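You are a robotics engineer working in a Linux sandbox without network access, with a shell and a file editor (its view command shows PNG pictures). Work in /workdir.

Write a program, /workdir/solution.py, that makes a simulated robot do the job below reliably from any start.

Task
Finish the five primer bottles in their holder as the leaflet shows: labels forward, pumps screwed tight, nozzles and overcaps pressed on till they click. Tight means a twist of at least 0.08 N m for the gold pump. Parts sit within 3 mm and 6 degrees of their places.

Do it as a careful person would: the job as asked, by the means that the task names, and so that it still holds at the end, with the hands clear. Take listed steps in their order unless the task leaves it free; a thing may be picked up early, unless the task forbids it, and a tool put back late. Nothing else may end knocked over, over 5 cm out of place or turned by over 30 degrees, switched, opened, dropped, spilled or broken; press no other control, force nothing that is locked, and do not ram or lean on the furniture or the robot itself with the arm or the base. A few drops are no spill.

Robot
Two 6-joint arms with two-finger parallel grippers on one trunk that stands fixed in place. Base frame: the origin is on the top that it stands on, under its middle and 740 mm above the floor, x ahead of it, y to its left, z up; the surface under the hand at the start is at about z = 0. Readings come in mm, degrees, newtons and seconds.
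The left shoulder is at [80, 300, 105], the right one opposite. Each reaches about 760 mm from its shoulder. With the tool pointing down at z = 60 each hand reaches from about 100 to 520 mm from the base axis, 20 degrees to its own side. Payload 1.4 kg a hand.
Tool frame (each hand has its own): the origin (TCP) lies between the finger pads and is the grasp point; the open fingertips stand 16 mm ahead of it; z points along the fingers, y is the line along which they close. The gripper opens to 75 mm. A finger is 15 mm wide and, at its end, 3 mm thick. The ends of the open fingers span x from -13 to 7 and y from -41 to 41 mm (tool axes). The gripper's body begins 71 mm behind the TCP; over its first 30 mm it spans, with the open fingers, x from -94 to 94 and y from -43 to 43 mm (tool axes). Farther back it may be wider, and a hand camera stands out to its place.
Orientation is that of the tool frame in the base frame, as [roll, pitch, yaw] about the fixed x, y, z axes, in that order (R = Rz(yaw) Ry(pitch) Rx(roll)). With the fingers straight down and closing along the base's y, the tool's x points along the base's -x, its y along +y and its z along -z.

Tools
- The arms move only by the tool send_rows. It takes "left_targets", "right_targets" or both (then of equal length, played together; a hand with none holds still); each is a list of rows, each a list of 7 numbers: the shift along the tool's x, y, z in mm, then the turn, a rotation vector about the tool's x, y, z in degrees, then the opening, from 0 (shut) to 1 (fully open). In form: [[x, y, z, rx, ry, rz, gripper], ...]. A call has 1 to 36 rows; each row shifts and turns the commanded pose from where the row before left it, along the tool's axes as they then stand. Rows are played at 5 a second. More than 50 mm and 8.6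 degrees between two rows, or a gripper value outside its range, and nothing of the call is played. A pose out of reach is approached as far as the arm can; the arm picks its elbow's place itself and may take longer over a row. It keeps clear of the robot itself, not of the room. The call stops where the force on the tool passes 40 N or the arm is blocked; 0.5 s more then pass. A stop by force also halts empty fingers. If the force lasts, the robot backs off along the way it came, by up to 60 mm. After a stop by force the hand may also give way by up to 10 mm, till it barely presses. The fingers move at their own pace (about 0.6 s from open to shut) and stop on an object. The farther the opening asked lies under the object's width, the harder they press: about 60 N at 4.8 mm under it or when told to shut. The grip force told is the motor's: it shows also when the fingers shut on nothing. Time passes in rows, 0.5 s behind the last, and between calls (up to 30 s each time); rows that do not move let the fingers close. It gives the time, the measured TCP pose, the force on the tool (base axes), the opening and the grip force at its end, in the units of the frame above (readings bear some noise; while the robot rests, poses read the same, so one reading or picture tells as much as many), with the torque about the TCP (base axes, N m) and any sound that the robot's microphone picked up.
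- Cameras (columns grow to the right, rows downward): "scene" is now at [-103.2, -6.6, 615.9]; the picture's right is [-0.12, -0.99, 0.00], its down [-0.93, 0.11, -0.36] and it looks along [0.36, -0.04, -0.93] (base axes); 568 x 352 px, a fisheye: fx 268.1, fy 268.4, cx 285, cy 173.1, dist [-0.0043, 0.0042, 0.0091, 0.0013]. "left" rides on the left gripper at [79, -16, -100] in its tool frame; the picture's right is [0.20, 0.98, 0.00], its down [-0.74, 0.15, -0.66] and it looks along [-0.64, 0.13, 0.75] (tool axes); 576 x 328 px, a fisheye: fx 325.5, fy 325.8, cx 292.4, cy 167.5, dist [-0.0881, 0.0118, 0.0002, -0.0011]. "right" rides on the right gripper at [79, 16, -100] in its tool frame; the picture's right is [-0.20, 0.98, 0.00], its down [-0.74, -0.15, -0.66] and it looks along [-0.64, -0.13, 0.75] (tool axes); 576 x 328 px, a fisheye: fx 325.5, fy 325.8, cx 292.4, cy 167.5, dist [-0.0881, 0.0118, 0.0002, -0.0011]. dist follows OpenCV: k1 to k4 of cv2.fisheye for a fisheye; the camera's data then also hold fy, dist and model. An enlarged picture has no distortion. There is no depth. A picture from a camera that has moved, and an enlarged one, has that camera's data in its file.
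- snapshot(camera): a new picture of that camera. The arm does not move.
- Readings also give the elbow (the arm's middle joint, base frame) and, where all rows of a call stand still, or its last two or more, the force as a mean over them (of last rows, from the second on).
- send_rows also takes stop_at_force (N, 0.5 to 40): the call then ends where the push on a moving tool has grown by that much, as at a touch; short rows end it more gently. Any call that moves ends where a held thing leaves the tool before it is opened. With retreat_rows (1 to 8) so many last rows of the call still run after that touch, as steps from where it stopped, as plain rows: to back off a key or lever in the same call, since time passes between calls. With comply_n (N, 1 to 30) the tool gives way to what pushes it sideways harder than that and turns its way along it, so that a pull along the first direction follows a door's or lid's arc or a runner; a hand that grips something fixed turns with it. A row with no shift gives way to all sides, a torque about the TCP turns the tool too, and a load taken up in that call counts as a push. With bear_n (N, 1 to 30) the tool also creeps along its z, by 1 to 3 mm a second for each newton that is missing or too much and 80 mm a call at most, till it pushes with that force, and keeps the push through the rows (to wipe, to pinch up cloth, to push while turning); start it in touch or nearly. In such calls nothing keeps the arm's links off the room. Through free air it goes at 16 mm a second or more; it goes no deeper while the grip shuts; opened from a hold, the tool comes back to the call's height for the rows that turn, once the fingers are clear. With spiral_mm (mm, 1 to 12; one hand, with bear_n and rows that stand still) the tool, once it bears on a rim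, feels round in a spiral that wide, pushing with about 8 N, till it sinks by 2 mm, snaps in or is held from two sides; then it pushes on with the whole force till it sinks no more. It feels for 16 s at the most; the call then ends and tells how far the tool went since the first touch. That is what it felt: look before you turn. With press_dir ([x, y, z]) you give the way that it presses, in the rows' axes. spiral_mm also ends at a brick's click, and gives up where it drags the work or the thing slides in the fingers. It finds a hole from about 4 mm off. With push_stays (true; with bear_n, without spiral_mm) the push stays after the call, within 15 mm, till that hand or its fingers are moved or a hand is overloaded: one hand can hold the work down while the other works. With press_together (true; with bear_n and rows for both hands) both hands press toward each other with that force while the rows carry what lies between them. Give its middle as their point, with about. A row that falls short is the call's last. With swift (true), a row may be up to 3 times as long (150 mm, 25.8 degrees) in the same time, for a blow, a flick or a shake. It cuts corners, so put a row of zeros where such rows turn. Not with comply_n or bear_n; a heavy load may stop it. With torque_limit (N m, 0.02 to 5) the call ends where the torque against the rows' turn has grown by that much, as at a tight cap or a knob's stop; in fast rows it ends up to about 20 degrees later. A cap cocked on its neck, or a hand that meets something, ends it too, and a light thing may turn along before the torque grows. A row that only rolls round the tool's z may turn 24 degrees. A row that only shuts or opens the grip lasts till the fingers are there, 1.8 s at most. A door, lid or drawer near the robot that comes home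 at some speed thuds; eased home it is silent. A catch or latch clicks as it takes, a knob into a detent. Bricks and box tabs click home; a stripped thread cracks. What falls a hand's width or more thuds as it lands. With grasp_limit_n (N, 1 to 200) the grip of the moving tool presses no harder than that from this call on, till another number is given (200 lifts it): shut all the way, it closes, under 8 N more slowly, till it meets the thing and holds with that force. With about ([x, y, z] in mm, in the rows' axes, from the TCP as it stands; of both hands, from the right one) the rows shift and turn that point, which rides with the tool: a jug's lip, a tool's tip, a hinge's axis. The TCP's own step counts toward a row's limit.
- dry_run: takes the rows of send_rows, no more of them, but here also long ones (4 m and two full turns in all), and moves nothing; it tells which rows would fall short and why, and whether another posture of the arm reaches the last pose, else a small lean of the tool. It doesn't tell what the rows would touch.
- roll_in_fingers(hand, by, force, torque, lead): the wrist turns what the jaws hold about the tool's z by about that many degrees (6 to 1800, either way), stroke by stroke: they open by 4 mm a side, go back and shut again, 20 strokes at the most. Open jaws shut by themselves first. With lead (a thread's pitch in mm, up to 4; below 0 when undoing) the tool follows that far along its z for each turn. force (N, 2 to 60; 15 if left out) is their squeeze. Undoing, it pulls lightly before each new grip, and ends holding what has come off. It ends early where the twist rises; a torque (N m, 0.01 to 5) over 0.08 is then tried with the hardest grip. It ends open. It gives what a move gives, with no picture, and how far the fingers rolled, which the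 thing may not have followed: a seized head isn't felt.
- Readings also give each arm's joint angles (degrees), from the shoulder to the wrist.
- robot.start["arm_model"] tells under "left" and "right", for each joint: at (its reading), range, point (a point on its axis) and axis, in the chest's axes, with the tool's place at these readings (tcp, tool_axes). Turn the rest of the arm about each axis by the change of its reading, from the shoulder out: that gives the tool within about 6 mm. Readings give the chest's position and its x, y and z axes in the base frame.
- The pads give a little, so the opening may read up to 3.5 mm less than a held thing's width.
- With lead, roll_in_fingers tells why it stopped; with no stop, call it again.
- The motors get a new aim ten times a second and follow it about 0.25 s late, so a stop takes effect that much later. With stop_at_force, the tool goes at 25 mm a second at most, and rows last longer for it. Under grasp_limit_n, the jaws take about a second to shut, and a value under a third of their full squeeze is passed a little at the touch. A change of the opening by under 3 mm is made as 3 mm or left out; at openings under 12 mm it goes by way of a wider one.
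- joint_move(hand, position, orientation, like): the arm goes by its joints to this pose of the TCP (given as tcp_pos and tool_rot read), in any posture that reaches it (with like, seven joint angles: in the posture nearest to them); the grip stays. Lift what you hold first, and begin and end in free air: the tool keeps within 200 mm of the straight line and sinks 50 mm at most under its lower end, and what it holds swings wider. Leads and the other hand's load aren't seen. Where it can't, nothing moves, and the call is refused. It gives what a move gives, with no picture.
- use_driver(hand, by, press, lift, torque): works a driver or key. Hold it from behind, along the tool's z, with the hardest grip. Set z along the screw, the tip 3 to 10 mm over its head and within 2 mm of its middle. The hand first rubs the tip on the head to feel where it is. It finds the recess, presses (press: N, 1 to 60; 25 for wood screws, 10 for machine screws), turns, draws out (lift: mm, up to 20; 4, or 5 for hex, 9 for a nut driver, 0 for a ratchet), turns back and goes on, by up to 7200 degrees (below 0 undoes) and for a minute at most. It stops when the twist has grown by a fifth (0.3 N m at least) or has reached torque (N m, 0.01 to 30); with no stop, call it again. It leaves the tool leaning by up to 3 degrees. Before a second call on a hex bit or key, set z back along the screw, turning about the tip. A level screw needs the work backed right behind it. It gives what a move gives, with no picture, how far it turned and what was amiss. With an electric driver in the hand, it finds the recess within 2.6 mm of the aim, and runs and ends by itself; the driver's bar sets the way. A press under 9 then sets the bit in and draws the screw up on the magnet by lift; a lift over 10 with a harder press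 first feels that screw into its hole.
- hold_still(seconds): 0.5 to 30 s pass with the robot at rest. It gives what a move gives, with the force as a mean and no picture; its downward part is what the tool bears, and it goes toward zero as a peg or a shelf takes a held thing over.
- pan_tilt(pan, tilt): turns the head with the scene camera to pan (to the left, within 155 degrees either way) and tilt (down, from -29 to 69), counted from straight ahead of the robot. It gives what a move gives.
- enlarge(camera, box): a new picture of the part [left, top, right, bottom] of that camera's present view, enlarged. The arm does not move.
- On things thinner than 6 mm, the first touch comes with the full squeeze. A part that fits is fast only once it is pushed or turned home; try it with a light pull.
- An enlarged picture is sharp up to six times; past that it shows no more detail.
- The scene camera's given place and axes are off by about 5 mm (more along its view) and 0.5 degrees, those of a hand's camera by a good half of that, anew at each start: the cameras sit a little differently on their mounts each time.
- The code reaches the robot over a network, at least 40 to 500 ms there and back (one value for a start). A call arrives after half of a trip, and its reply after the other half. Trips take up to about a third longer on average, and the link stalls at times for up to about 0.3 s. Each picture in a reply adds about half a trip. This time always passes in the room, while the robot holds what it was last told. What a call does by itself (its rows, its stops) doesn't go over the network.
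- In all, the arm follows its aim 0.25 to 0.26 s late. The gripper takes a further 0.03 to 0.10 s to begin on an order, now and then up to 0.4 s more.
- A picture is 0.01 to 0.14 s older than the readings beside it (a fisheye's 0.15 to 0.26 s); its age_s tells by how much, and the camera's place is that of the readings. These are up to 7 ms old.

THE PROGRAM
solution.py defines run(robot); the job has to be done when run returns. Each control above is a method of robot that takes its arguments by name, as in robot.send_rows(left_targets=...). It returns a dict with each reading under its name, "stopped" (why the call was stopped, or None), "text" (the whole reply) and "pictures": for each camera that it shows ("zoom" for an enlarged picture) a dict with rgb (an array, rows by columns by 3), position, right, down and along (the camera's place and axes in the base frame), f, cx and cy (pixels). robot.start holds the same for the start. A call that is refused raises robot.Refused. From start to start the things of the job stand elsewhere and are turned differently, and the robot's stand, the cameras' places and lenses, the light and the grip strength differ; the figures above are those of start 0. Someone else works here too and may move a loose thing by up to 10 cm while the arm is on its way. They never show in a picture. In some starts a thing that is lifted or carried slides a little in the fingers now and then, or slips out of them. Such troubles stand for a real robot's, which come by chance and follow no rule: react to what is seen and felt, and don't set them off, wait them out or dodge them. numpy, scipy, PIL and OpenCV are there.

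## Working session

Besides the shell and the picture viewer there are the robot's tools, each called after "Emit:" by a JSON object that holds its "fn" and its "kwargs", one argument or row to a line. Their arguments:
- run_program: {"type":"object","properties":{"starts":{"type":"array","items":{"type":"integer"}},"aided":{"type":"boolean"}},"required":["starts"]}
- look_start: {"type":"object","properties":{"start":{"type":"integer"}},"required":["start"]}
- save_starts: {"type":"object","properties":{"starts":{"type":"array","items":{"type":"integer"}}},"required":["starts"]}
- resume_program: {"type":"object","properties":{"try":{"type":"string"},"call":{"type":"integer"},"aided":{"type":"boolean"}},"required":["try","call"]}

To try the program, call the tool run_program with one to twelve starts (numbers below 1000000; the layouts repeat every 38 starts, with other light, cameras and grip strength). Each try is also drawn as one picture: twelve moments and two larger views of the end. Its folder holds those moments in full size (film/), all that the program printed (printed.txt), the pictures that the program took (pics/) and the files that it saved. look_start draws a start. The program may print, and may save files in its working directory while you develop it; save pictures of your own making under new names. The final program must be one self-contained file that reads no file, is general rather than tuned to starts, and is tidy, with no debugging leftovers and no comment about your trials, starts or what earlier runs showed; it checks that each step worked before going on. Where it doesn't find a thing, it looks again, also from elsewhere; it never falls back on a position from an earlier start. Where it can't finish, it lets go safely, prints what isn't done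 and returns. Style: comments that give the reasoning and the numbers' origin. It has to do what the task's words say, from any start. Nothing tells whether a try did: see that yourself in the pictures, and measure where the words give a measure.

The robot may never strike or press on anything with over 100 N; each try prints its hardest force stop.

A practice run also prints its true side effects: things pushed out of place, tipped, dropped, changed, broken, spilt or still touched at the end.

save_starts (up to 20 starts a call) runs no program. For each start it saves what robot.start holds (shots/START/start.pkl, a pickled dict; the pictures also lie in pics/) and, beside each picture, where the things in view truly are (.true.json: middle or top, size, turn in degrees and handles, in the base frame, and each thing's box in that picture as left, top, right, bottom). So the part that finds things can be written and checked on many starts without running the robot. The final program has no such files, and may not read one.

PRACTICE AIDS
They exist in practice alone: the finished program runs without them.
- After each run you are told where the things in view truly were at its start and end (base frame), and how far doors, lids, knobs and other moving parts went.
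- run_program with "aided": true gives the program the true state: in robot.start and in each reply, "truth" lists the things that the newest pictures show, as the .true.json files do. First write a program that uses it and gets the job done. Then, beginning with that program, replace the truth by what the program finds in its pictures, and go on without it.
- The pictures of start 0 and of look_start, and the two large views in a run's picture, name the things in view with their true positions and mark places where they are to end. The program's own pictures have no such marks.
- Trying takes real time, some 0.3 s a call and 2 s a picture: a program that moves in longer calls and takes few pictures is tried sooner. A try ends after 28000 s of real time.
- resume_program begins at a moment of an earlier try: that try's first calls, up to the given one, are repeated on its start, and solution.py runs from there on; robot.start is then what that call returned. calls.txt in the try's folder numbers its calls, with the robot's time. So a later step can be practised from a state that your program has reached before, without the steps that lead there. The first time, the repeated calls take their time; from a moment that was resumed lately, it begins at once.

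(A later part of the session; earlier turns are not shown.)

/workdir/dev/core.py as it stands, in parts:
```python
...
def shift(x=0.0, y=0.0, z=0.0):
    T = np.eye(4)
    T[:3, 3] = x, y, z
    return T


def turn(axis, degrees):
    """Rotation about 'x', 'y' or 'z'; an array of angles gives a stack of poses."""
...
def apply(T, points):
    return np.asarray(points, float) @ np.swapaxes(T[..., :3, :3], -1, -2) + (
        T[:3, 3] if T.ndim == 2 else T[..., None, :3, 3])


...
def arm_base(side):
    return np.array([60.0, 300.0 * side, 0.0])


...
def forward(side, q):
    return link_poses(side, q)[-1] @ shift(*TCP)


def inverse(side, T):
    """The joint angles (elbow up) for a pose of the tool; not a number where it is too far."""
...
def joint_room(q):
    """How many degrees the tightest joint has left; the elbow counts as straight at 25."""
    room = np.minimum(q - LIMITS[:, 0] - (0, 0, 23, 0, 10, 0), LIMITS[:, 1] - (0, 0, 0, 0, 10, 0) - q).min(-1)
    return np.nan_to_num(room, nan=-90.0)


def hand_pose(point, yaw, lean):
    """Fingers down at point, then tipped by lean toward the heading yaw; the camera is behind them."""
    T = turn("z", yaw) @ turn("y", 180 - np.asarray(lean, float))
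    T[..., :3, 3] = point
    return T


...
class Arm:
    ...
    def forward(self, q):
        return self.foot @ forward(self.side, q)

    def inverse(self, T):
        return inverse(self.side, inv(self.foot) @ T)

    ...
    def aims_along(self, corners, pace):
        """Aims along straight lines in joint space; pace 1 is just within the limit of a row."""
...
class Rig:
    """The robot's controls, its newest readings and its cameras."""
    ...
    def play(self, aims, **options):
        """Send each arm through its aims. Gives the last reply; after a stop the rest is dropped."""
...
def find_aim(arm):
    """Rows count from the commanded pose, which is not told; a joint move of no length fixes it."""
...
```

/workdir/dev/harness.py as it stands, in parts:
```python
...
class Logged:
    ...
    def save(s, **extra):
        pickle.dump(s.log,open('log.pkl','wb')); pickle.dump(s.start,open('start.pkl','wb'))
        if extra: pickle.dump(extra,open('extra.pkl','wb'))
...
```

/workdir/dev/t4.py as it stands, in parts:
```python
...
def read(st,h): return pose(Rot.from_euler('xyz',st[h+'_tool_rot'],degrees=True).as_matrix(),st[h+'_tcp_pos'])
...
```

```bash
cd /workdir/dev; cat src/p3_kinematics.py src/p4_robot.py src/p5_motion.py
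```

```text
# ======================================================================================
# The arms: kinematics and bodies
# ======================================================================================

# Link lengths and ranges are those of robot.start["arm_model"], less its fixed third entry.
# side is +1 for the left arm and -1 for its mirror image. All functions take stacks, too.
LIMITS = np.array([[-148, 173], [-88, 118], [2, 175], [-88, 88], [2, 178], [-118, 118]], float)
UPPER_ARM, FOREARM, WRIST, TCP = 264.0, (-60.0, 0.0, 245.0), 74.0, (44.0, 0.0, 166.3)
FULL_OPENING = 75.0


def arm_base(side):
    return np.array([60.0, 300.0 * side, 0.0])


def link_poses(side, q):
    """The frames of shoulder, upper arm, forearm, wrist, hand motor and hand; each lies on its joint."""
    q = np.moveaxis(np.asarray(q, float), -1, 0)
    shoulder = shift(*arm_base(side)) @ turn("z", -side * q[0])
    upper = shoulder @ shift(20, 0, 105) @ turn("y", q[1])
    fore = upper @ shift(z=UPPER_ARM) @ turn("y", q[2])
    wrist = fore @ shift(*FOREARM) @ turn("y", q[3])
    motor = wrist @ shift(z=WRIST) @ turn("x", -side * (q[4] - 90))
    return shoulder, upper, fore, wrist, motor, motor @ turn("z", -side * q[5])


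def forward(side, q):
    return link_poses(side, q)[-1] @ shift(*TCP)


def inverse(side, T):
    """The joint angles (elbow up) for a pose of the tool; not a number where it is too far."""
    R = T[..., :3, :3]
    x, y, z = np.moveaxis(T[..., :3, 3] - R @ TCP - arm_base(side), -1, 0)
    swing = np.degrees(np.arctan2(y, x))
    M = turn("z", -swing)[..., :3, :3] @ R
    pitch = (np.arctan2(M[..., 0, 2], M[..., 2, 2]) + np.pi / 4) % (2 * np.pi) - np.pi / 4
    out, high = np.hypot(x, y) - 20 - WRIST * np.sin(pitch), z - 105 - WRIST * np.cos(pitch)
    fore = norm(FOREARM)
    cosine = (out ** 2 + high ** 2 - UPPER_ARM ** 2 - fore ** 2) / (2 * UPPER_ARM * fore)
    bend = np.arccos(np.where(abs(cosine) <= 1, cosine, np.nan))
    lift = np.arctan2(out, high) - np.arctan2(fore * np.sin(bend), UPPER_ARM + fore * np.cos(bend))
    elbow = bend + np.arctan2(-FOREARM[0], FOREARM[2])
    sideways = np.pi / 2 + side * np.arcsin(np.clip(M[..., 1, 2], -1, 1))
    roll = -side * np.arctan2(M[..., 1, 0], M[..., 1, 1])
    return np.degrees(np.stack([-side * np.radians(swing), lift, elbow, pitch - lift - elbow, sideways, roll], -1))


def joint_room(q):
    """How many degrees the tightest joint has left; the elbow counts as straight at 25."""
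    room = np.minimum(q - LIMITS[:, 0] - (0, 0, 23, 0, 10, 0), LIMITS[:, 1] - (0, 0, 0, 0, 10, 0) - q).min(-1)
    return np.nan_to_num(room, nan=-90.0)


def hand_pose(point, yaw, lean):
    """Fingers down at point, then tipped by lean toward the heading yaw; the camera is behind them."""
    T = turn("z", yaw) @ turn("y", 180 - np.asarray(lean, float))
    T[..., :3, 3] = point
    return T


def gravity_torques(side, q):
    """The links' weight on each joint, in N m; rough masses do, as the flex is fitted anyway."""
    frames = link_poses(side, q)
    masses = ((1, (0, 0, 132), 1.4), (2, (-30, 0, 122), 1.0), (3, (0, 0, 37), 0.45),
              (4, (0, 0, 0), 0.35), (5, (9, 0, 71), 0.7))
    axes = ((2, -side), (1, 1), (1, 1), (1, 1), (0, -side), (2, -side))
    torques = np.zeros(6)
    for link, centre, mass in masses:
        for joint, (axis, sign) in enumerate(axes[:link + 1]):
            x, y, _ = apply(frames[link], centre) - frames[joint][:3, 3]
            torques[joint] += sign * 9.81e-3 * mass * (frames[joint][:2, axis] @ (-y, x))
    return torques


# A finger as measured with the hands' cameras: z, its back edge's x, and how far its inner
# and its outer face lie from the opening's edge.
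FINGER = np.array([(16, -6.6, 0, 2.2), (15.2, -7.6, 0, 3.0), (-10.8, -28.4, 0.73, 7.55),
                   (-38, -53.6, 2.6, 18.4), (-60, -95, 3, 27)])
FINGER_FRONT = 6.55


def finger_pieces(opening, spare=0.0):
    """Both fingers in the tool's frame, tips first, with so much to spare all round."""
    pieces = []
    for rows, sign in itertools.product((FINGER[:3], FINGER[2:4], FINGER[3:]), (1, -1)):
        corners = [(x, sign * (opening / 2 + y), z + spare) for z, back, inner, outer in rows for x, y in (
            (FINGER_FRONT + spare, inner - spare), (FINGER_FRONT + spare, outer + spare),
            (back - spare, inner - spare), (back - spare, inner + 1 + spare))]
        pieces.append(Piece(corners, "robot" if spare else "dark", traced=len(pieces) < 4))
    return pieces


def hand_pieces(opening):
    """The hand in the tool's frame, for telling what it hides."""
    half = max(48, opening / 2 + 32)
    return finger_pieces(opening, 0.5) + [box((-97, 8), (-half, half), (-102, -61), "robot"),
                                          box((-78, -10), (-34, 34), (-200, -100), "robot")]


CAMERA_PIECES = {side: [box((-10, 90), (-25, 25), (-132, -104), "robot"),
                        box((68, 108), (-18 * side - 20, -18 * side + 20), (-131, -91), "robot")]
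                 for side in (1, -1)}
LINK_PIECES = ([lathe([(52, 0), (52, 150)], "robot", x=10)],
               [box((-48, 48), (-42, 42), (-30, 310), "robot")],
               [Piece([(x + dx, y, z) for x, z in ((-20, -30), (-60, 60), (-60, 280))
                       for dx in (-42, 42) for y in (-45, 45)], "robot")],
               [box((-42, 42), (-45, 45), (-35, 110), "robot")])


def hand_balls(side, opening):
    """The hand in the tool's frame as balls (x, y, z, radius), for keeping it clear of things."""
    balls = []
    for z in (14.5, 11, 6, 0, -6, -13, -21, -30, -40, -52):
        back, thick = (np.interp(-z, -FINGER[:, 0], FINGER[:, k]) for k in (1, 3))
        for x in np.linspace(back + thick / 2, FINGER_FRONT - thick / 2, 5):
            balls += [(x, sign * (opening + thick) / 2, z, thick / 2) for sign in (1, -1)]
    half = max(48, opening / 2 + 32) - 16
    balls += [(x, y, -81, 21) for x in np.linspace(-80, -8, 5) for y in np.linspace(-half, half, 6)]
    balls += [(-44, 0, z, 34) for z in (-110, -135, -160)]
    balls += [(x, -side * x / 5, -118, 14) for x in (0, 20, 40, 60)] + [(88, -18 * side, -111, 22)]
    return np.array(balls)


LINK_BALLS = {1: np.array([(0, 0, z, 45) for z in np.linspace(110, 264, 5)]),
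              2: np.array([(-60, 0, z, 42) for z in np.linspace(50, 245, 6)]),
              3: np.array([(0, 0, 37, 42), (0, 0, 74, 45)])}


# ======================================================================================
# Driving the robot
# ======================================================================================

class Trouble(Exception):
    """A step did not work out; whoever catches this looks again and tries anew."""


# What an arm's readings leave out: the joints' offsets, their flex in degrees per N m, the
# gears' play, and how the camera and the arm's foot sit. Means and spreads are from fits.
OFFSET, FLEX, PLAY, MOUNT, FOOT = (slice(6 * k, 6 * k + 6) for k in range(5))
ERROR_MEAN = np.r_[[0] * 6, 0, 0.05, 0.15, 0.2, 1.0, 0, 0.1, 0.04, 0.04, 0.04, 0.04, 0.08, [0] * 12]
ERROR_SPREAD = np.r_[1.8, 1.5, 1.8, 2.2, 2.0, 3.0, 0.01, 0.07, 0.15, 0.4, 0.7, 0.1, [0.06] * 6,
                     [2.5] * 3, [0.3] * 3, 8, 5, 2.5, 0.3, 0.7, 0.01]


class Arm:
    """One arm. Poses and joint angles are the true ones unless they are called read or aim."""

    def __init__(self, rig, name):
        self.rig, self.name, self.side = rig, name, 1 if name == "left" else -1
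        self.read = rig.tool_reading(name)
        self.aim, self.aim_known = self.read, False
        self.given_mount = inv(self.read) @ camera_pose(rig.lenses[name])
        self.play, self.motors = np.zeros(6), self.read_q
        self.opening, self.held = FULL_OPENING, None
        self.set_errors(ERROR_MEAN)

    def set_errors(self, errors):
        self.errors = errors
        self.mount = self.given_mount @ step(errors[MOUNT])
        self.foot = moved(np.eye(4), errors[FOOT], arm_base(self.side))

    def bias(self, q):
        """True less read joint angles."""
        return self.errors[OFFSET] + self.errors[FLEX] * gravity_torques(self.side, q) - self.errors[PLAY] * self.play

    def frames(self, q):
        return [self.foot @ frame for frame in link_poses(self.side, q)]

    def forward(self, q):
        return self.foot @ forward(self.side, q)

    def inverse(self, T):
        return inverse(self.side, inv(self.foot) @ T)

    def room(self, q):
        return joint_room(q - self.errors[OFFSET])

    @property
    def read_q(self):
        return inverse(self.side, self.read)

    @property
    def q(self):
        return self.read_q + self.bias(self.read_q)

    @property
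    def pose(self):
        return self.forward(self.q)

    @property
    def width(self):
        return self.rig.readings[self.name + "_gripper_width"]

    def note(self, read):
        """Take a new reading of the tool's pose."""
        self.read = read
        self.motors_at(self.read_q)

    def motors_at(self, q):
        """Keep track of the side of its play on which each gear lies."""
        self.play = np.clip(self.play + (q - self.motors) / np.maximum(self.errors[PLAY], 0.03), -1, 1)
        self.motors = q

    def body(self, with_camera=True):
        hand = hand_pieces(self.width) + CAMERA_PIECES[self.side] * with_camera
        return [Thing("robot", self.pose, hand)] + [
            Thing("robot", frame, pieces) for frame, pieces in zip(self.frames(self.q), LINK_PIECES)]

    def rows_to(self, aims):
        rows = []
        for aim in aims:
            rows.append([*map(float, twist_of(inv(self.aim) @ aim)), self.opening / FULL_OPENING])
            self.aim, q = aim, inverse(self.side, aim)
            self.motors_at(np.clip(self.motors, q - 0.5, q + 0.5))  # friction lets them lag so much
        return rows

    def aims_along(self, corners, pace):
        """Aims along straight lines in joint space; pace 1 is just within the limit of a row."""
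        aims, here = [], inverse(self.side, self.aim)
        for corner in corners:
            fine = np.linspace(here, corner, 60)
            poses = forward(self.side, fine)
            steps = inv(poses[:-1]) @ poses[1:]
            sizes = np.maximum(norm(steps[:, :3, 3], axis=1) / 48,
                               np.degrees(Rotation.from_matrix(steps[:, :3, :3]).magnitude()) / 8.2)
            run = np.r_[0, np.cumsum(sizes + 1e-9)] / pace
            at = np.interp(np.linspace(0, run[-1], int(run[-1]) + 2)[1:], run, np.linspace(0, 1, 60))
            aims += list(forward(self.side, here + at[:, None] * (corner - here)))
            here = corner
        return aims


class Rig:
    """The robot's controls, its newest readings and its cameras."""

    def __init__(self, robot):
        self.robot, self.readings = robot, robot.start
        self.lenses = robot.start["pictures"]
        self.arms = [Arm(self, "left"), Arm(self, "right")]
        self.wood = {name: wood_colour(picture) for name, picture in self.lenses.items()}
        self.head, self.head_error = camera_pose(self.lenses["scene"]), np.eye(4)
        self.things = []  # all that is known to stand on the bench

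    def tool_reading(self, name):
        T = shift(*self.readings[name + "_tcp_pos"])
        T[:3, :3] = Rotation.from_euler("xyz", self.readings[name + "_tool_rot"], degrees=True).as_matrix()
        return T

    def call(self, control, **arguments):
        reply = getattr(self.robot, control)(**arguments)
        if "left_tcp_pos" in reply:
            self.readings = reply
            for arm in self.arms:
                arm.note(self.tool_reading(arm.name))
        return reply

    def play(self, aims, **options):
        """Send each arm through its aims. Gives the last reply; after a stop the rest is dropped."""
        count = max(len(each) for each in aims.values())
        aims = {arm: list(each) + [each[-1]] * (count - len(each)) for arm, each in aims.items()}
        for first in range(0, count, 36):
            rows = {arm.name + "_targets": arm.rows_to(each[first:first + 36]) for arm, each in aims.items()}
            reply = self.call("send_rows", **rows, **options)
            if reply["stopped"]:
                for arm in aims:
                    arm.aim, arm.aim_known = arm.read, False
                break
        return reply

    def turn_head(self, pan, tilt):
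        self.call("pan_tilt", pan=pan, tilt=tilt)
        self.head = camera_pose(self.call("snapshot", camera="scene")["pictures"]["scene"])

    def look(self, arm, points):
        """An enlarged view of these points, from that arm's camera or (with None) the head's."""
        name = arm.name if arm else "scene"
        lens = self.lenses[name]
        pose = arm.pose @ arm.mount if arm else self.head @ self.head_error
        pixels = fisheye_pixels(lens, apply(inv(pose), points))
        size = np.array(lens["rgb"].shape[1::-1])
        low, high = np.clip(pixels.min(0), 0, size), np.clip(pixels.max(0), 0, size)
        half = np.clip((high - low).max() / 2, 48, size / 2)  # 96 px is the sharpest enlargement
        middle = np.clip((low + high) / 2, half, size - half)
        corners = [int(round(v)) for v in (*(middle - half), *(middle + half))]
        picture = self.call("enlarge", camera=name, box=corners)["pictures"]["zoom"]
        if arm:
            arm.note(camera_pose(picture) @ inv(arm.given_mount))
            pose = arm.pose @ arm.mount
        else:
            pose = camera_pose(picture) @ self.head_error
        parts = [part for each in self.arms for part in each.body(with_camera=each is not arm)]
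        return View(picture, pose, self.wood[name], parts)


# ======================================================================================
# Keeping clear, and getting about
# ======================================================================================

PARKED = np.array([-10, -45, 95, 45, 90, 0.0])  # drawn back and up, out of the head camera's view
OVER_PARTS = 95.0                               # no loose part stands as high as this
FAR = 45.0                                      # gaps wider than this are all the same


def gaps(centres, radii, things):
    """For each set of balls, its least distance from things (FAR at most)."""
    least = np.full(centres.shape[:-1], FAR)
    radii = np.broadcast_to(radii, least.shape)
    low, high = centres.reshape(-1, 3).min(0), centres.reshape(-1, 3).max(0)
    for thing in things:
        reach = thing.radius + FAR
        if norm(thing.middle - np.clip(thing.middle, low, high)) < reach + radii.max():
            near = ((centres - thing.middle) ** 2).sum(-1) < (reach + radii) ** 2
            if near.any():
                least[near] = np.minimum(least[near], thing.distance(centres[near]) - radii[near])
    return least.min(-1)


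def clearance(arm, q, opening, held=None, floor=0.0, without=()):
    """How far the arm, and what it holds, stays from everything at each of the joint angles q."""
    frames = arm.frames(q)
    balls = hand_balls(arm.side, opening)
    if held is not None:
        corners = held.corners()[::3]
        balls = np.vstack([balls, np.c_[corners, np.zeros(len(corners))]])
    hand = apply(frames[-1] @ shift(*TCP), balls[:, :3])
    centres = np.concatenate([hand] + [apply(frames[k], each[:, :3]) for k, each in LINK_BALLS.items()], -2)
    radii = np.concatenate([balls[:, 3]] + [each[:, 3] for each in LINK_BALLS.values()])
    things = [thing for thing in arm.rig.things if thing not in without]
    things += [part for other in arm.rig.arms if other is not arm for part in other.body()]
    own = [(LINK_PIECES[k][0].distance(apply(inv(frames[k]), hand)) - balls[:, 3]).min(-1) + 8 for k in (0, 1)]
    return np.min([gaps(centres, radii, things), (centres[..., 2] - radii).min(-1) - floor, *own], axis=0)


def reachable(arm, T):
    """Joint angles for T, with the hand tipped outward as far as its wrist needs for that."""
    out = heading(T[:3, 3] - arm_base(arm.side))
    tips = turn("z", out) @ turn("y", -np.arange(0, 90, 1.0)) @ turn("z", -out)
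    q = arm.inverse(shift(*T[:3, 3]) @ tips @ shift(*-T[:3, 3]) @ T)
    possible = arm.room(q) > 1
    return q[possible.argmax()] if possible.any() else None


def route(arm, goal, margin):
    """Corners of a clear way in joint space: straight if it can be, else over raised postures."""
    def raised(q, share):
        return q + share * (np.r_[q[0], -15, 75, 70, 90, q[5]] - q)

    start, dice = arm.q, np.random.default_rng(0)
    ways = [[]] + [way for share in (0.2, 0.4, 0.7, 1.0) for way in (
        [raised((start + goal) / 2, share)], [raised(start, share), raised(goal, share)])]
    ways += [[raised(q, dice.uniform(0.2, 1.1)) + dice.normal(0, (15, 12, 12, 12, 20, 20)) for q in (start, goal)]
             for _ in range(60)]
    for way in ways:
        corners = np.array([start, *way, goal])
        if way and arm.room(corners[1:-1]).min() < 1:
            continue
        path = np.vstack([np.linspace(a, b, int(abs(b - a).max() / 2.5) + 2) for a, b in zip(corners, corners[1:])])
        tips = arm.forward(path)[:, :3, 3]
        run = np.r_[0, np.cumsum(norm(np.diff(tips, axis=0), axis=1))]

        def keeps(gap, wanted, slope):
            # Next to its ends the way may be as tight as these are, and has to open up from there.
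            ends = np.minimum(gap[0] + slope * run, gap[-1] + slope * (run[-1] - run))
            return (gap >= np.minimum(wanted, ends - 2)).all()

        if keeps(tips[:, 2] - 16, OVER_PARTS, 0.6) and keeps(clearance(arm, path, arm.opening, arm.held), margin, 0.15):
            return corners[1:]
    raise Trouble(f"no clear way for the {arm.name} arm")


def follow(arm, corners, pace=1.0, rest=0, **options):
    """Go through these true joint angles, then stand still for rest rows."""
    aims = arm.aims_along([q - arm.bias(q) for q in corners], pace)
    return arm.rig.play({arm: aims + aims[-1:] * rest}, **options)


def find_aim(arm):
    """Rows count from the commanded pose, which is not told; a joint move of no length fixes it."""
    if not arm.aim_known:
        angles = Rotation.from_matrix(arm.read[:3, :3]).as_euler("xyz", degrees=True)
        arm.aim = arm.read
        try:
            reply = arm.rig.call("joint_move", hand=arm.name, position=arm.read[:3, 3].tolist(),
                                 orientation=angles.tolist())
            arm.aim_known = not reply["stopped"]
        except arm.rig.robot.Refused:
            pass


def travel(arm, goal, margin=22.0):
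    """Go to these joint angles through free air."""
    find_aim(arm)
    if follow(arm, route(arm, goal, margin), rest=1)["stopped"]:
        raise Trouble(f"the {arm.name} arm was stopped on its way")
```

```bash
cd /workdir/dev; cat src/p6_calibration.py src/p7_survey.py exp_measure.py harness.py replay.py dbg.py mont.py build.py
```

```text
# ======================================================================================
# Calibration: where the links and cameras truly are, from views of the bolted holder and rack
# ======================================================================================

def flat_pose(x, y, yaw):
    return shift(x, y) @ turn("z", yaw)


def locate(view, thing, others, reach, twists=(0.0,)):
    """Slide a thing, at its height, by up to reach mm to where it matches the view best."""
    best_score, best_pose = -1.0, thing.pose
    for twist in twists:
        turned = thing.at(moved(thing.pose, (0, 0, 0, 0, 0, twist), thing.middle))
        score, pixels = best_shift(view, turned, others, reach * view.scale(thing.middle))
        if score > best_score:
            middle = view.on_level(view.project(thing.middle) + pixels, thing.middle[2])
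            best_score, best_pose = score, shift(*middle - thing.middle) @ turned.pose
    return best_pose


class Sighting:
    """One view of a mark; it tells how the mark would seem to lie there if given values were true."""

    def __init__(self, rig, arm, view, columns):
        self.arm, self.columns, self.believed = arm, columns, view.pose
        if arm is None:
            self.given = view.pose @ inv(rig.head_error)
        else:
            self.read_q, self.play = arm.read_q, arm.play
            self.torques = gravity_torques(arm.side, self.read_q)
        self.pose = self.pivot = self.whiten = None

    def seeming_pose(self, values):
        if self.arm is None:
            camera = self.given @ step(values[:6])
        else:
            q = self.read_q + values[OFFSET] + values[FLEX] * self.torques - values[PLAY] * self.play
            tool = moved(forward(self.arm.side, q), values[FOOT], arm_base(self.arm.side))
            camera = tool @ self.arm.given_mount @ step(values[MOUNT])
        return self.believed @ inv(camera) @ flat_pose(*values[-3:])

    def miss(self, values):
        """The twist from the measured to the seeming pose, and its slopes by the values."""
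        values = values[self.columns]
        twists = np.array([motion_between(self.pose, self.seeming_pose(values + nudge), self.pivot)
                           for nudge in 0.01 * np.eye(len(values) + 1, len(values), -1)])
        return twists[0], (twists[1:] - twists[0]).T / 0.01


class Calibration:
    """One least-squares fit of both arms' errors, the head camera's mount and the marks' places."""

    def __init__(self, rig, marks):
        self.rig, self.marks, self.sightings = rig, marks, []
        groups = [(arm, ERROR_MEAN, ERROR_SPREAD) for arm in rig.arms] + [(None, np.zeros(6), (3, 3, 5, 0.35, 0.35, 0.35))]
        groups += [(mark, twist_of(mark.pose)[[0, 1, 5]], (12, 12, 2)) for mark in marks]
        owners, means, spreads = zip(*groups)
        ends = np.cumsum([len(mean) for mean in means])
        self.columns = {owner: np.arange(end - len(mean), end) for owner, mean, end in zip(owners, means, ends)}
        self.mean, self.spread = np.concatenate(means), np.concatenate(spreads)
        self.values, self.covariance = self.mean.copy(), np.diag(self.spread ** 2)

    def sight(self, arm, view):
        """Measure each mark that the view shows, and refit. Tells whether any was found."""
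        found = False
        for mark in self.marks:
            if view.shows(view.project(apply(mark.pose, mark.pieces[0].corners))).sum() < 3:
                continue
            seen = Sighting(self.rig, arm, view, np.r_[self.columns[arm], self.columns[mark]])
            expected = mark.at(seen.seeming_pose(self.values[seen.columns]))
            seen.pose, seen.pivot = expected.pose, expected.middle
            slopes = seen.miss(self.values)[1]
            doubt = np.sqrt(np.diag(slopes @ self.covariance[np.ix_(seen.columns, seen.columns)] @ slopes.T))
            twists = np.arange(-int(doubt[5]), int(doubt[5]) + 1) * 2.2
            others = [thing for thing in self.rig.things if thing is not mark]
            start = locate(view, expected, others, 3 + 3 * doubt[:3].max(), twists)
            fit = Fit([view], expected, others, 3 * doubt + (3, 3, 3, 1, 1, 1), reach=5 + doubt.max(), start=start)
            self.last = (mark.kind, fit, doubt, expected)
            if fit.score > 0.6 and fit.seen > 0.35:
                # Besides the fit's own doubt, a camera is about 0.25 mm and 0.06 degrees off the model.
                lever = np.eye(6)
                lever[:3, 3:] = np.radians(np.cross(np.eye(3), fit.pivot - view.eye)).T
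                noise = fit.covariance + lever @ np.diag([0.25 ** 2] * 3 + [0.06 ** 2] * 3) @ lever.T
                seen.pose, seen.whiten = fit.pose, inv(np.linalg.cholesky(noise))
                self.sightings.append(seen)
                self.solve()
                found = True
        return found

    def solve(self):
        for careful in (False, True):
            normal = np.diag(self.spread ** -2.0)
            pull = normal @ (self.mean - self.values)
            for seen in self.sightings:
                miss, slopes = (seen.whiten @ each for each in seen.miss(self.values))
                weight = 1 / (1 + miss @ miss / 60) if careful else 1.0  # a false match must not count
                normal[np.ix_(seen.columns, seen.columns)] += weight * slopes.T @ slopes
                pull[seen.columns] -= weight * slopes.T @ miss
            self.covariance = inv(normal)
            self.values = self.values + self.covariance @ pull
        for arm in self.rig.arms:
            arm.set_errors(self.values[self.columns[arm]])
        self.rig.head_error = step(self.values[self.columns[None]])
        for mark in self.marks:
            mark.pose = flat_pose(*self.values[self.columns[mark]])

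    def postures(self, arm):
        """Many postures, well above everything, in which the arm's camera faces one of the marks."""
        dice, count = np.random.default_rng(1), 3000
        targets = np.array([mark.middle for mark in self.marks])[dice.integers(len(self.marks), size=count)]
        q = dice.uniform((-60, -30, 50, 10, 50, -100), (110, 60, 140, 82, 130, 100), (count * 20, 6))
        cameras = arm.forward(q) @ arm.mount
        to_target = np.repeat(targets, 20, axis=0) - cameras[:, :3, 3]
        local = np.einsum("nij,ni->nj", cameras[:, :3, :3], unit(to_target))
        # The fingers fill the lower part of the picture, so the mark belongs above its middle.
        good = (abs(local[:, 0]) < 0.25) & (abs(local[:, 1] + 0.13) < 0.13) & (local[:, 2] > 0)
        good &= (norm(to_target, axis=1) < 460) & (unit(to_target)[:, 2] < -0.55)
        q, distances = q[good], norm(to_target[good], axis=1)
        clear = clearance(arm, q, FULL_OPENING, floor=OVER_PARTS - 20) > 40
        return q[clear], distances[clear]

    def run(self, arm, views=9):
        """Look at the marks from postures as unlike as can be; at first from afar, as errors are large."""
        q, distances = self.postures(arm)
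        unlikeness, used = distances - 2 * abs(q[:, 4:] - (90, 0)).sum(1), []
        for _ in range(views + 5):
            if len(used) == views:
                return
            best = unlikeness.argmax()
            unlikeness[norm(q - q[best], axis=1) < 20] = -np.inf
            try:
                travel(arm, q[best], margin=35.0)
            except Trouble:
                continue
            if self.sight(arm, self.rig.look(arm, np.vstack([mark.corners() for mark in self.marks]))):
                used.append(q[best])
                apart = norm((q[:, None] - used) * (1, 1.3, 1.3, 1, 1.2, 0.5), axis=2).min(1) - 0.12 * distances
                unlikeness = np.where(np.isinf(unlikeness), unlikeness, apart)
        if len(used) < 5:
            raise Trouble(f"the {arm.name} camera did not find the holder")


# ======================================================================================
# Finding the bench's fittings
# ======================================================================================

def slab(xs, ys, zs):
    return box(xs, ys, zs, "other", traced=False)


# What else stands on the bench, measured from the holder's middle, with a little to spare.
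FITTINGS = [
    [Piece([(x + dx, y, z) for x, z in ((218, 0), (310, 340)) for dx in (0, 130) for y in (-215, 215)], "other")],
    [slab((-90, 150), (-720, -490), (0, 75)), slab((110, 420), (-900, -490), (0, 350))],  # tester stand
    [slab((425, 600), (-900, 700), (0, 900))], [slab((-600, 600), (620, 800), (0, 900))]]  # wall and shelves
POLE = [lathe([(52, 0), (52, 14)], "robot"),
        Piece([(x + dx, y, z) for x, z in ((0, 0), (-190, 600)) for dx in (-40, 40) for y in (-36, 36)], "robot")]


def top_view(views, colours, xs, ys, z):
    """How much each point of a grid at that height has one of these colours, in the view that says most."""
    points = np.stack([*np.meshgrid(xs, ys, indexing="ij"), np.full((len(xs), len(ys)), z)], -1)
    result = np.zeros(points.shape[:2], np.float32)
    for view in views:
        pixels = view.project(points)
        result = np.maximum(result, view.shows(pixels) * sum(sample(view.likeness(c), pixels) for c in colours))
    return result


def find_holder(views):
    """The holder is the slate bar of its size with none of that colour round it."""
    xs, ys = np.arange(120, 520, 2.0), np.arange(-560, 620, 2.0)
    dark = top_view(views, ("slate", "black"), xs, ys, HOLDER_TOP - 3)
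    inside, around = (cv2.boxFilter(dark, -1, size, normalize=False, borderType=cv2.BORDER_CONSTANT)
                      for size in ((151, 33), (171, 53)))
    i, j = np.unravel_index((2 * inside - around).argmax(), dark.shape)
    return Thing("holder", shift(xs[i], ys[j]))
import sys; sys.path.insert(0,'/workdir/dev')
from core import *
from harness import *
import os,warnings; warnings.simplefilter('ignore')
np.set_printoptions(precision=1,suppress=True,linewidth=200)
def run(robot):
    st=int(os.getcwd().split('start')[-1]); robot=Logged(robot); g=Rig(robot); L,R=g.arms; record_views(g,robot); cal=None
    try:
        g.play({a:a.aims_along([PARKED],1) for a in g.arms})
        sq=np.array([(1,1,0),(1,-1,0),(-1,1,0),(-1,-1,0)])
        g.turn_head(0,58); v=g.look(None,np.array([300,50,0])+sq*(100,480,0))
        H=find_holder([v]); H.pose=Fit([v],H,[],[10,10,.01,.01,.01,3],reach=8).pose
        K=Thing('rack',H.pose@shift(50,-239.5))
        g.things=[H,K,Thing('robot',np.eye(4),POLE)]+[Thing('other',H.pose,p) for p in FITTINGS]
        cal=Calibration(g,[H]); robot.tag='cal'
        for pan in (30,0,-30):
            g.turn_head(pan,58); cal.sight(None,g.look(None,np.vstack([H.corners(),K.corners()])))
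        truth=truth_of(st); parts=[]
        for t in truth:
            k=t['name'].split(); k=k[0] if k[-1]=='bottle' else k[-1]; c=np.array(t['centre'])
            parts.append(Thing(k,shift(*c),[lathe([(45,-13),(45,14)],'other')]) if k=='pump' else Thing(k,shift(c[0],c[1],0)@turn('z',t['yaw'])))
        g.things+=parts
        def close_up(a,c,r,bearings,dist,elev):
            for b in bearings:
                best=None
                for db,de,dd in itertools.product((0,15,-15,30,-30),(0,8,16,26),(0,25,60)):
                    d=apply(turn('z',b+db)@turn('y',elev+de),(1,0,0)); T=hand_pose((0,0,0),b+db,90-(elev+de)-40-10); T[:3,3]=c-d*(dist+dd)-T[:3,:3]@a.mount[:3,3]
                    q=a.inverse(T)
                    if a.room(q)>2 and clearance(a,q[None],75)[0]>10: best=q; break
                if best is None: continue
                try: travel(a,best,15)
                except Trouble as e: print(e); continue
                g.look(a,c+r*np.vstack([np.eye(3),-np.eye(3)]))
        for a in g.arms:
            robot.tag='cal'; cal.run(a,9)
            robot.tag='finger'; spots=[np.array([x,y*a.side,0.]) for x in range(250,450,25) for y in range(200,450,25)]
            s=max(spots,key=lambda p:min(norm((t.middle-p)[:2])-t.radius for t in g.things if t.kind not in('robot','other')))
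            travel(a,reachable(a,hand_pose(s+(-20,0,100),0,-8)))
            for w in (75,50,25,4):
                a.opening=w; g.play({a:[a.aim]*4}); g.look(a,apply(a.pose,[(x,y*(w/2+10),z) for x,z in((6,22),(6,-18),(-35,-15)) for y in(1,-1)]))
            a.opening=75; g.play({a:[a.aim]*2})
            for kinds,r,el in ((COLOURS,48,30),(('pump',),50,35),(('nozzle',),13,30),(('overcap',),24,30)):
                c=[p for p in parts if p.kind in kinds and 200<norm(p.middle-arm_base(a.side))<400]
                if c:
                    p=max(c,key=lambda p:min(norm(o.middle-p.middle) for o in parts+[H,K] if o is not p)); az=heading(p.middle-arm_base(a.side)); robot.tag=(p.kind,tuple(p.middle))
                    close_up(a,p.middle,r,az+np.array((-100,-30,30,100) if kinds is COLOURS or p.kind=='pump' else (-50,50)),150,el)
            if a is R:
                robot.tag='rack'; az=heading(K.middle-arm_base(-1)); close_up(a,K.middle,150,az+np.array((-90,-30,30,90)),300,45)
            travel(a,PARKED)
    finally:
        robot.save(views=robot.views,values=cal and cal.values,mounts={a.name:(a.given_mount,a.mount) for a in g.arms},holder=H.pose)
"""Development only: logs every call, and reads such logs back."""
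import pickle, glob, cv2, numpy as np, traceback, sys, time
class Logged:
    def __init__(s, robot):
        s.robot=robot; s.start=robot.start; s.Refused=robot.Refused; s.log=[]; s.n=0; s.truth={}; s.tag=None
    def __getattr__(s, name):
        f=getattr(s.robot,name)
        def call(**k):
            try: r=f(**k)
            except s.Refused as e:
                s.log.append(dict(n=s.n,name=name,args=k,refused=str(e),reply={},pics={})); raise
            s.n+=1; s.last=r
            s.log.append(dict(n=s.n,name=name,args=k,reply={a:b for a,b in r.items() if a!='pictures'},pics={c:{a:b for a,b in p.items() if a!='rgb'} for c,p in r['pictures'].items()}))
            return r
        return call
    def save(s, **extra):
        pickle.dump(s.log,open('log.pkl','wb')); pickle.dump(s.start,open('start.pkl','wb'))
        if extra: pickle.dump(extra,open('extra.pkl','wb'))
def load_run(d):
    files=[f for f in sorted(glob.glob(d+'/pics/*.png')) if '/000_' not in f]
    log=pickle.load(open(d+'/log.pkl','rb')); k=0
    for e in log:
        for c,p in e['pics'].items():
            p['file']=files[k]; k+=1
    return log
def rgb(p): return dict(p,rgb=cv2.imread(p['file'])[:,:,::-1].copy())
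def checkpoint(obj,rig,path):
    r=rig.robot; rig.robot=None
    try: pickle.dump(obj,open(path,'wb'))
    finally: rig.robot=r
def record_views(rig,robot):
    """Keep every look (without its pixels) for offline study."""
    import core
    robot.views=[]; old=core.Rig.look
    def look(self,arm,points,*a,**k):
        v=old(self,arm,points,*a,**k); v.n=robot.n; v.name=arm.name if arm else 'scene'; v.tag=getattr(robot,'tag',None)
        robot.views.append(dict(n=v.n,name=v.name,tag=v.tag,pose=v.pose.copy(),wood=self.wood[v.name],tool=arm.pose if arm else None,width=arm.width if arm else None,
            bodies=[(e.side,e.q,e.foot,e.width,e is not arm) for e in self.arms],rq=arm.read_q if arm else None,play=arm.play.copy() if arm else None))
        return v
    core.Rig.look=look
def load_views(d,pick=lambda r:True):
    import core
    log={e['n']:e for e in load_run(d) if 'refused' not in e}; X=pickle.load(open(d+'/extra.pkl','rb')); out=[]
    for r in X['views']:
        if not pick(r): continue
        parts=[]
        for side,q,foot,w,cam in r['bodies']:
            parts+=[core.Thing('robot',foot@core.forward(side,q),core.hand_pieces(w)+core.CAMERA_PIECES[side]*cam)]+[core.Thing('robot',foot@f,p) for f,p in zip(core.link_poses(side,q),core.LINK_PIECES)]
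        v=core.View(rgb(log[r['n']]['pics']['zoom']),r['pose'],r['wood'],parts); v.__dict__.update({k:x for k,x in r.items() if k not in('pose','wood')}); out.append(v)
    return out,X
def truth_of(start):
    """Union of the true things over what is stored for that layout."""
    import json,os
    seen=[]
    def add(L):
        for t in L or []:
            if not any(s['name']==t['name'] and np.linalg.norm(np.subtract(s['centre'],t['centre']))<4 for s in seen): seen.append(t)
    for f in glob.glob(f'/workdir/shots/{start%38}/pics/*.true.json'): add(json.load(open(f))['things'])
    for f in glob.glob(f'/workdir/runs/00[568]_start{start%38}/log.pkl'):
        for e in pickle.load(open(f,'rb')): add(e['reply'].get('truth'))
    return seen
class Replay:
    """Feeds a program the replies of a logged run."""
    class Refused(Exception): pass
    class End(BaseException): pass
    def __init__(s,d): s.log=load_run(d); s.start=pickle.load(open(d+'/start.pkl','rb')); s.i=0
    def __getattr__(s,name):
        def call(**k):
            if s.i>=len(s.log): raise Replay.End('log ended')
            e=s.log[s.i]
            if e['name']!=name: raise Replay.End(f'call {s.i+1} was {e["name"]}, now {name}')
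            s.i+=1
            if 'refused' in e: raise Replay.Refused(e['refused'])
            return dict(e['reply'],pictures={c:{a:b for a,b in rgb(p).items() if a!='file'} for c,p in e['pics'].items()})
        return call
import sys,os,runpy; sys.path.insert(0,'/workdir/dev')
from harness import *
for d in sys.argv[1:]:
    d=os.path.abspath(d); here=os.getcwd(); r=Replay(d); os.chdir(d)
    try: runpy.run_path('/workdir/solution.py')['run'](r)
    except Replay.End as e: print(d,e)
    os.chdir(here)
import numpy as np, cv2
import core
from mont import mont
def overlay(view,things,others=(),crop=None,zoom=1,text=None,gamma=.75):
    im=(255*(np.clip(view.rgb[:,:,::-1],0,255)/255.)**gamma).astype(np.uint8).copy(); o=np.zeros(2)
    if crop is not None:
        c,r=crop; u=view.project(np.asarray(c,float)); r=r*view.scale(np.asarray(c,float)); o=u-r; zoom=zoom/(2*r)
        im=cv2.warpAffine(im,np.array([[zoom,0,-o[0]*zoom],[0,zoom,-o[1]*zoom]]),(int(round(2*r*zoom)),)*2,flags=cv2.INTER_CUBIC)
    for t in things:
        ol=core.Outline(view,t,[x for x in others if x is not t],count=140)
        if len(ol.pixels)==0: continue
        off,w=ol.edges(2.)
        for u,a,b in zip(ol.pixels,off,w): cv2.circle(im,tuple(np.int32((u-o)*zoom*8+.5)),6,(0,255,0) if abs(a)<1.3 and b>.3 else (0,0,255),-1,cv2.LINE_AA,3)
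    if text:
        for i,s in enumerate(str(text).split('\n')): cv2.putText(im,s,(4,16+16*i),0,.5,(0,255,255),1,cv2.LINE_AA)
    return im
import sys,cv2,numpy as np,glob
def mont(ims,cols,out,w=None):
    if w: ims=[cv2.resize(i,(w,int(i.shape[0]*w/i.shape[1])),interpolation=cv2.INTER_AREA) for i in ims]
    H=max(i.shape[0] for i in ims); W=max(i.shape[1] for i in ims); rows=-(-len(ims)//cols)
    o=np.zeros((rows*H,cols*W,3),np.uint8)
    for k,i in enumerate(ims): o[k//cols*H:k//cols*H+i.shape[0],k%cols*W:k%cols*W+i.shape[1]]=i
    cv2.imwrite(out,o)
if __name__=='__main__':
    cols=int(sys.argv[1]); w=int(sys.argv[2]); ims=[]
    for f in sys.argv[3:]:
        i=cv2.imread(f); cv2.putText(i,f.split('/')[-1][:-4],(5,22),0,.7,(0,255,255),2); ims.append(i)
    mont(ims,cols,'/workdir/pics/a.png',w)
import glob,sys
src=''.join(open(f).read() for f in sorted(glob.glob('/workdir/dev/src/p*.py'))).rstrip()+'\n'
open('/workdir/dev/core.py','w').write(src)
if 'final' in sys.argv: open('/workdir/solution.py','w').write(src)
```

View /workdir/start0/pics/000_scene.png

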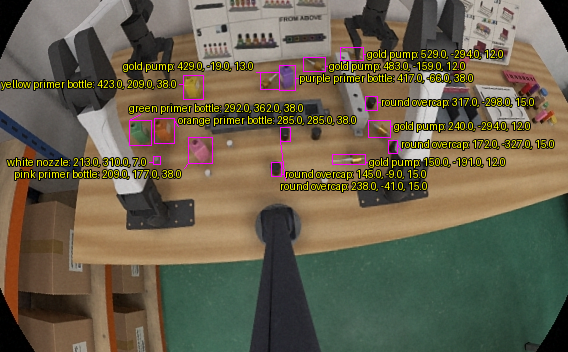

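```bash
cd /workdir; cat > solution.py <<'EOF'
import sys; sys.path.insert(0,'/workdir/dev')
from core import *
from harness import *
import os,warnings; warnings.simplefilter('ignore')
np.set_printoptions(precision=1,suppress=True,linewidth=200)
def run(robot):
    robot=Logged(robot); g=Rig(robot); out=[]; rng=np.random.default_rng(int(os.getcwd().split('start')[-1]))
    try:
        for a in g.arms: find_aim(a)
        def go(aims,tag):
            g.play(aims)
            for a in aims: out.append((tag,a.name,goal[a].copy(),a.aim.copy(),a.read.copy(),g.readings['clock'],g.readings[a.name+'_ft_force']))
        for trial in range(3):
            goal={}
            for a in g.arms:
                while True:
                    az=rng.uniform(-25,10)*a.side; r=rng.uniform(240,340); T=hand_pose(arm_base(a.side)+apply(turn('z',az),(r,0,135)),az+rng.uniform(-60,60),rng.uniform(0,20))
                    if joint_room(inverse(a.side,shift(z=30)@T))>3: break
                goal[a]=T
            def away():
                go({a:a.aims_along([inverse(a.side,goal[a])+np.r_[rng.choice([-6,6]),-6,-3,3,rng.choice([-5,5]),rng.choice([-5,5])]],.8) for a in g.arms},'away')
                go({a:a.aims_along([inverse(a.side,shift(z=24)@goal[a])],.5) for a in g.arms},'above')
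            def corr(a,gain=1): return forward(a.side,inverse(a.side,a.aim)+gain*(inverse(a.side,goal[a])-a.read_q))
            # a: residual correction
            away(); go({a:[shift(z=z)@goal[a] for z in (18,12,6,0,0)] for a in g.arms},'a0')
            for k in range(4): go({a:[corr(a)]*2 for a in g.arms},f'a{k+1}')
            go({a:[shift(z=-z)@a.aim for z in (2,4,6,6)] for a in g.arms},'a-6')
            # b: retreat and repeat
            away(); go({a:[shift(z=z)@goal[a] for z in (18,12,6,0,0)] for a in g.arms},'b0')
            for k in range(3):
                go({a:[shift(z=z)@corr(a) for z in (14,20,14,8,3,0,0)] for a in g.arms},f'b{k+1}')
            go({a:[shift(z=-z)@a.aim for z in (2,4,6,6)] for a in g.arms},'b-6')
            # c: dither
            away()
            def dither(a,T):
                q=inverse(a.side,T); return [forward(a.side,q+s*np.array([1,1,-1,1,1,1])) for s in (.9,-.75,.6,-.5,.4,-.3,.2,-.1,0,0)]
            go({a:dither(a,goal[a]) for a in g.arms},'c0')
            for k in range(3): go({a:dither(a,corr(a)) for a in g.arms},f'c{k+1}')
            go({a:[shift(z=-z)@a.aim for z in (2,4,6,6)] for a in g.arms},'c-6')
    finally:
        robot.save(out=out)
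EOF
cd dev && python build.py && python -c "import ast;ast.parse(open('/workdir/solution.py').read())"
```

```text
(no output)
```

Emit:
{"fn": "run_program", "kwargs": {
  "starts": [0,1,3,7]
}}

```text
start 0: the program ran to its end; ended at 130 s after 68 calls; force stops 0; side effects: none; picture: runs/013_start0/film.png
truly, at the start (base frame, mm): green primer bottle middle [292.0, 362.0, 38.0], turned 12.0 degrees; yellow primer bottle middle [423.0, 209.0, 38.0], turned 169.0 degrees; orange primer bottle middle [285.0, 285.0, 38.0], turned 2.0 degrees; pink primer bottle middle [209.0, 177.0, 38.0], turned -145.0 degrees; purple primer bottle middle [417.0, -66.0, 38.0], turned 22.0 degrees; gold pump middle [429.0, -19.0, 13.0], turned 13.0 degrees; white nozzle middle [213.0, 310.0, 7.0], turned -11.0 degrees; round overcap middle [145.0, -9.0, 15.0], turned -153.0 degrees; gold pump middle [483.0, -159.0, 12.0], turned 132.0 degrees; round overcap middle [172.0, -327.0, 15.0], turned -60.0 degrees; gold pump middle [150.0, -191.0, 12.0], turned 175.0 degrees; round overcap middle [317.0, -298.0, 15.0], turned -124.0 degrees; gold pump middle [529.0, -294.0, 12.0], turned -41.0 degrees; round overcap middle [238.0, -41.0, 15.0], turned -56.0 degrees; gold pump middle [240.0, -294.0, 12.0], turned -46.0 degrees; white nozzle middle [359.0, 227.0, 7.0], turned -113.0 degrees
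truly, at the end (base frame, mm): green primer bottle middle [292.0, 362.0, 38.0], turned 12.0 degrees; yellow primer bottle middle [423.0, 209.0, 38.0], turned 169.0 degrees; orange primer bottle middle [285.0, 285.0, 38.0], turned 2.0 degrees; pink primer bottle middle [209.0, 177.0, 38.0], turned -145.0 degrees; purple primer bottle middle [417.0, -66.0, 38.0], turned 22.0 degrees; gold pump middle [429.0, -19.0, 13.0], turned 13.0 degrees; white nozzle middle [213.0, 310.0, 7.0], turned -11.0 degrees; round overcap middle [145.0, -9.0, 15.0], turned -153.0 degrees; gold pump middle [483.0, -159.0, 12.0], turned 132.0 degrees; round overcap middle [172.0, -327.0, 15.0], turned -60.0 degrees; gold pump middle [150.0, -191.0, 12.0], turned 175.0 degrees; round overcap middle [317.0, -298.0, 15.0], turned -124.0 degrees; gold pump middle [529.0, -294.0, 12.0], turned -41.0 degrees; round overcap middle [238.0, -41.0, 15.0], turned -56.0 degrees; gold pump middle [240.0, -294.0, 12.0], turned -46.0 degrees; white nozzle middle [359.0, 227.0, 7.0], turned -113.0 degrees

start 1: the program ran to its end; ended at 113 s after 68 calls; force stops 0; side effects: none; picture: runs/013_start1/film.png
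truly, at the start (base frame, mm): green primer bottle middle [385.0, 267.0, 38.0], turned 159.0 degrees; yellow primer bottle middle [457.0, 328.0, 38.0], turned -82.0 degrees; orange primer bottle middle [425.0, 185.0, 38.0], turned -35.0 degrees; pink primer bottle middle [93.0, 152.0, 38.0], turned 128.0 degrees; purple primer bottle middle [476.0, 42.0, 38.0], turned 66.0 degrees; gold pump middle [454.0, -131.0, 12.0], turned 80.0 degrees; round overcap middle [308.0, -248.0, 15.0], turned 113.0 degrees; gold pump middle [260.0, -140.0, 13.0], turned -40.0 degrees; round overcap middle [250.0, -298.0, 15.0], turned 162.0 degrees; gold pump middle [530.0, -260.0, 12.0], turned 83.0 degrees; white nozzle middle [280.0, 313.0, 7.0], turned -40.0 degrees; round overcap middle [426.0, -77.0, 15.0], turned 116.0 degrees; gold pump middle [386.0, 83.0, 12.0], turned -161.0 degrees; round overcap middle [421.0, -6.0, 15.0], turned -169.0 degrees; gold pump middle [168.0, -94.0, 12.0], turned -75.0 degrees; white nozzle middle [370.0, 173.0, 7.0], turned 48.0 degrees
truly, at the end (base frame, mm): green primer bottle middle [385.0, 267.0, 38.0], turned 159.0 degrees; yellow primer bottle middle [457.0, 328.0, 38.0], turned -82.0 degrees; orange primer bottle middle [425.0, 185.0, 38.0], turned -35.0 degrees; pink primer bottle middle [93.0, 152.0, 38.0], turned 128.0 degrees; purple primer bottle middle [476.0, 42.0, 38.0], turned 66.0 degrees; gold pump middle [454.0, -131.0, 12.0], turned 80.0 degrees; white nozzle middle [214.0, 7.0, 7.0], turned 144.0 degrees; round overcap middle [308.0, -248.0, 15.0], turned 113.0 degrees; gold pump middle [260.0, -140.0, 13.0], turned -40.0 degrees; round overcap middle [250.0, -298.0, 15.0], turned 162.0 degrees; gold pump middle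 [530.0, -260.0, 12.0], turned 83.0 degrees; white nozzle middle [280.0, 313.0, 7.0], turned -40.0 degrees; round overcap middle [426.0, -77.0, 15.0], turned 116.0 degrees; gold pump middle [386.0, 83.0, 12.0], turned -161.0 degrees; white nozzle middle [212.0, 131.0, 7.0], turned 156.0 degrees; round overcap middle [421.0, -6.0, 15.0], turned -169.0 degrees

start 3: the program ran to its end; ended at 129 s after 68 calls; force stops 0; side effects: none; picture: runs/013_start3/film.png
truly, at the start (base frame, mm): green primer bottle middle [353.0, 171.0, 38.0], turned -96.0 degrees; yellow primer bottle middle [298.0, 418.0, 38.0], turned 23.0 degrees; orange primer bottle middle [253.0, 286.0, 38.0], turned 59.0 degrees; pink primer bottle middle [385.0, 474.0, 38.0], turned 74.0 degrees; purple primer bottle middle [287.0, 349.0, 38.0], turned 24.0 degrees; gold pump middle [111.0, -159.0, 12.0], turned -149.0 degrees; white nozzle middle [442.0, 332.0, 7.0], turned -26.0 degrees; round overcap middle [136.0, -220.0, 15.0], turned 128.0 degrees; gold pump middle [411.0, 98.0, 12.0], turned -89.0 degrees; round overcap middle [533.0, -178.0, 15.0], turned 44.0 degrees; gold pump middle [169.0, -47.0, 12.0], turned 115.0 degrees; round overcap middle [361.0, -350.0, 15.0], turned -160.0 degrees; gold pump middle [506.0, -72.0, 13.0], turned 82.0 degrees; round overcap middle [447.0, -26.0, 15.0], turned -116.0 degrees; gold pump middle [434.0, -267.0, 13.0], turned 48.0 degrees; white nozzle middle [404.0, 146.0, 7.0], turned -177.0 degrees
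truly, at the end (base frame, mm): green primer bottle middle [353.0, 171.0, 38.0], turned -96.0 degrees; yellow primer bottle middle [298.0, 418.0, 38.0], turned 23.0 degrees; orange primer bottle middle [253.0, 286.0, 38.0], turned 59.0 degrees; pink primer bottle middle [385.0, 474.0, 38.0], turned 74.0 degrees; purple primer bottle middle [287.0, 349.0, 38.0], turned 24.0 degrees; gold pump middle [111.0, -159.0, 12.0], turned -149.0 degrees; white nozzle middle [442.0, 332.0, 7.0], turned -26.0 degrees; round overcap middle [136.0, -220.0, 15.0], turned 128.0 degrees; gold pump middle [411.0, 98.0, 12.0], turned -89.0 degrees; white nozzle middle [239.0, 117.0, 7.0], turned 127.0 degrees; round overcap middle [533.0, -178.0, 15.0], turned 44.0 degrees; gold pump middle [169.0, -47.0, 12.0], turned 115.0 degrees; white nozzle middle [195.0, 47.0, 7.0], turned -131.0 degrees; round overcap middle [361.0, -350.0, 15.0], turned -160.0 degrees; gold pump middle [506.0, -72.0, 13.0], turned 82.0 degrees; white nozzle middle [185.0, 234.0, 7.0], turned -95.0 degrees

start 7: the program ran to its end; ended at 123 s after 68 calls; force stops 0; side effects: none; picture: runs/013_start7/film.png
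truly, at the start (base frame, mm): green primer bottle middle [347.0, 123.0, 38.0], turned -89.0 degrees; yellow primer bottle middle [432.0, -91.0, 38.0], turned -117.0 degrees; orange primer bottle middle [144.0, 83.0, 38.0], turned -33.0 degrees; pink primer bottle middle [273.0, 233.0, 38.0], turned -41.0 degrees; purple primer bottle middle [429.0, 61.0, 38.0], turned -149.0 degrees; gold pump middle [398.0, -410.0, 12.0], turned 17.0 degrees; round overcap middle [218.0, -170.0, 15.0], turned 94.0 degrees; gold pump middle [191.0, -394.0, 12.0], turned -26.0 degrees; round overcap middle [283.0, -372.0, 15.0], turned -150.0 degrees; gold pump middle [498.0, -406.0, 12.0], turned 7.0 degrees; white nozzle middle [380.0, 73.0, 7.0], turned -94.0 degrees; round overcap middle [375.0, -86.0, 15.0], turned -97.0 degrees; gold pump middle [130.0, -136.0, 12.0], turned 104.0 degrees; white nozzle middle [313.0, -163.0, 7.0], turned 106.0 degrees; round overcap middle [512.0, -234.0, 15.0], turned 106.0 degrees; gold pump middle [303.0, -115.0, 12.0], turned -179.0 degrees
truly, at the end (base frame, mm): green primer bottle middle [347.0, 123.0, 38.0], turned -89.0 degrees; yellow primer bottle middle [432.0, -91.0, 38.0], turned -117.0 degrees; orange primer bottle middle [144.0, 83.0, 38.0], turned -33.0 degrees; pink primer bottle middle [273.0, 233.0, 38.0], turned -41.0 degrees; purple primer bottle middle [429.0, 61.0, 38.0], turned -149.0 degrees; gold pump middle [398.0, -410.0, 12.0], turned 17.0 degrees; round overcap middle [218.0, -170.0, 15.0], turned 94.0 degrees; gold pump middle [191.0, -394.0, 12.0], turned -26.0 degrees; round overcap middle [283.0, -372.0, 15.0], turned -150.0 degrees; gold pump middle [498.0, -406.0, 12.0], turned 7.0 degrees; white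 nozzle middle [380.0, 73.0, 7.0], turned -94.0 degrees; round overcap middle [375.0, -86.0, 15.0], turned -97.0 degrees; gold pump middle [130.0, -136.0, 12.0], turned 104.0 degrees; white nozzle middle [313.0, -163.0, 7.0], turned 106.0 degrees; round overcap middle [512.0, -234.0, 15.0], turned 106.0 degrees; gold pump middle [303.0, -115.0, 12.0], turned -179.0 degrees
```

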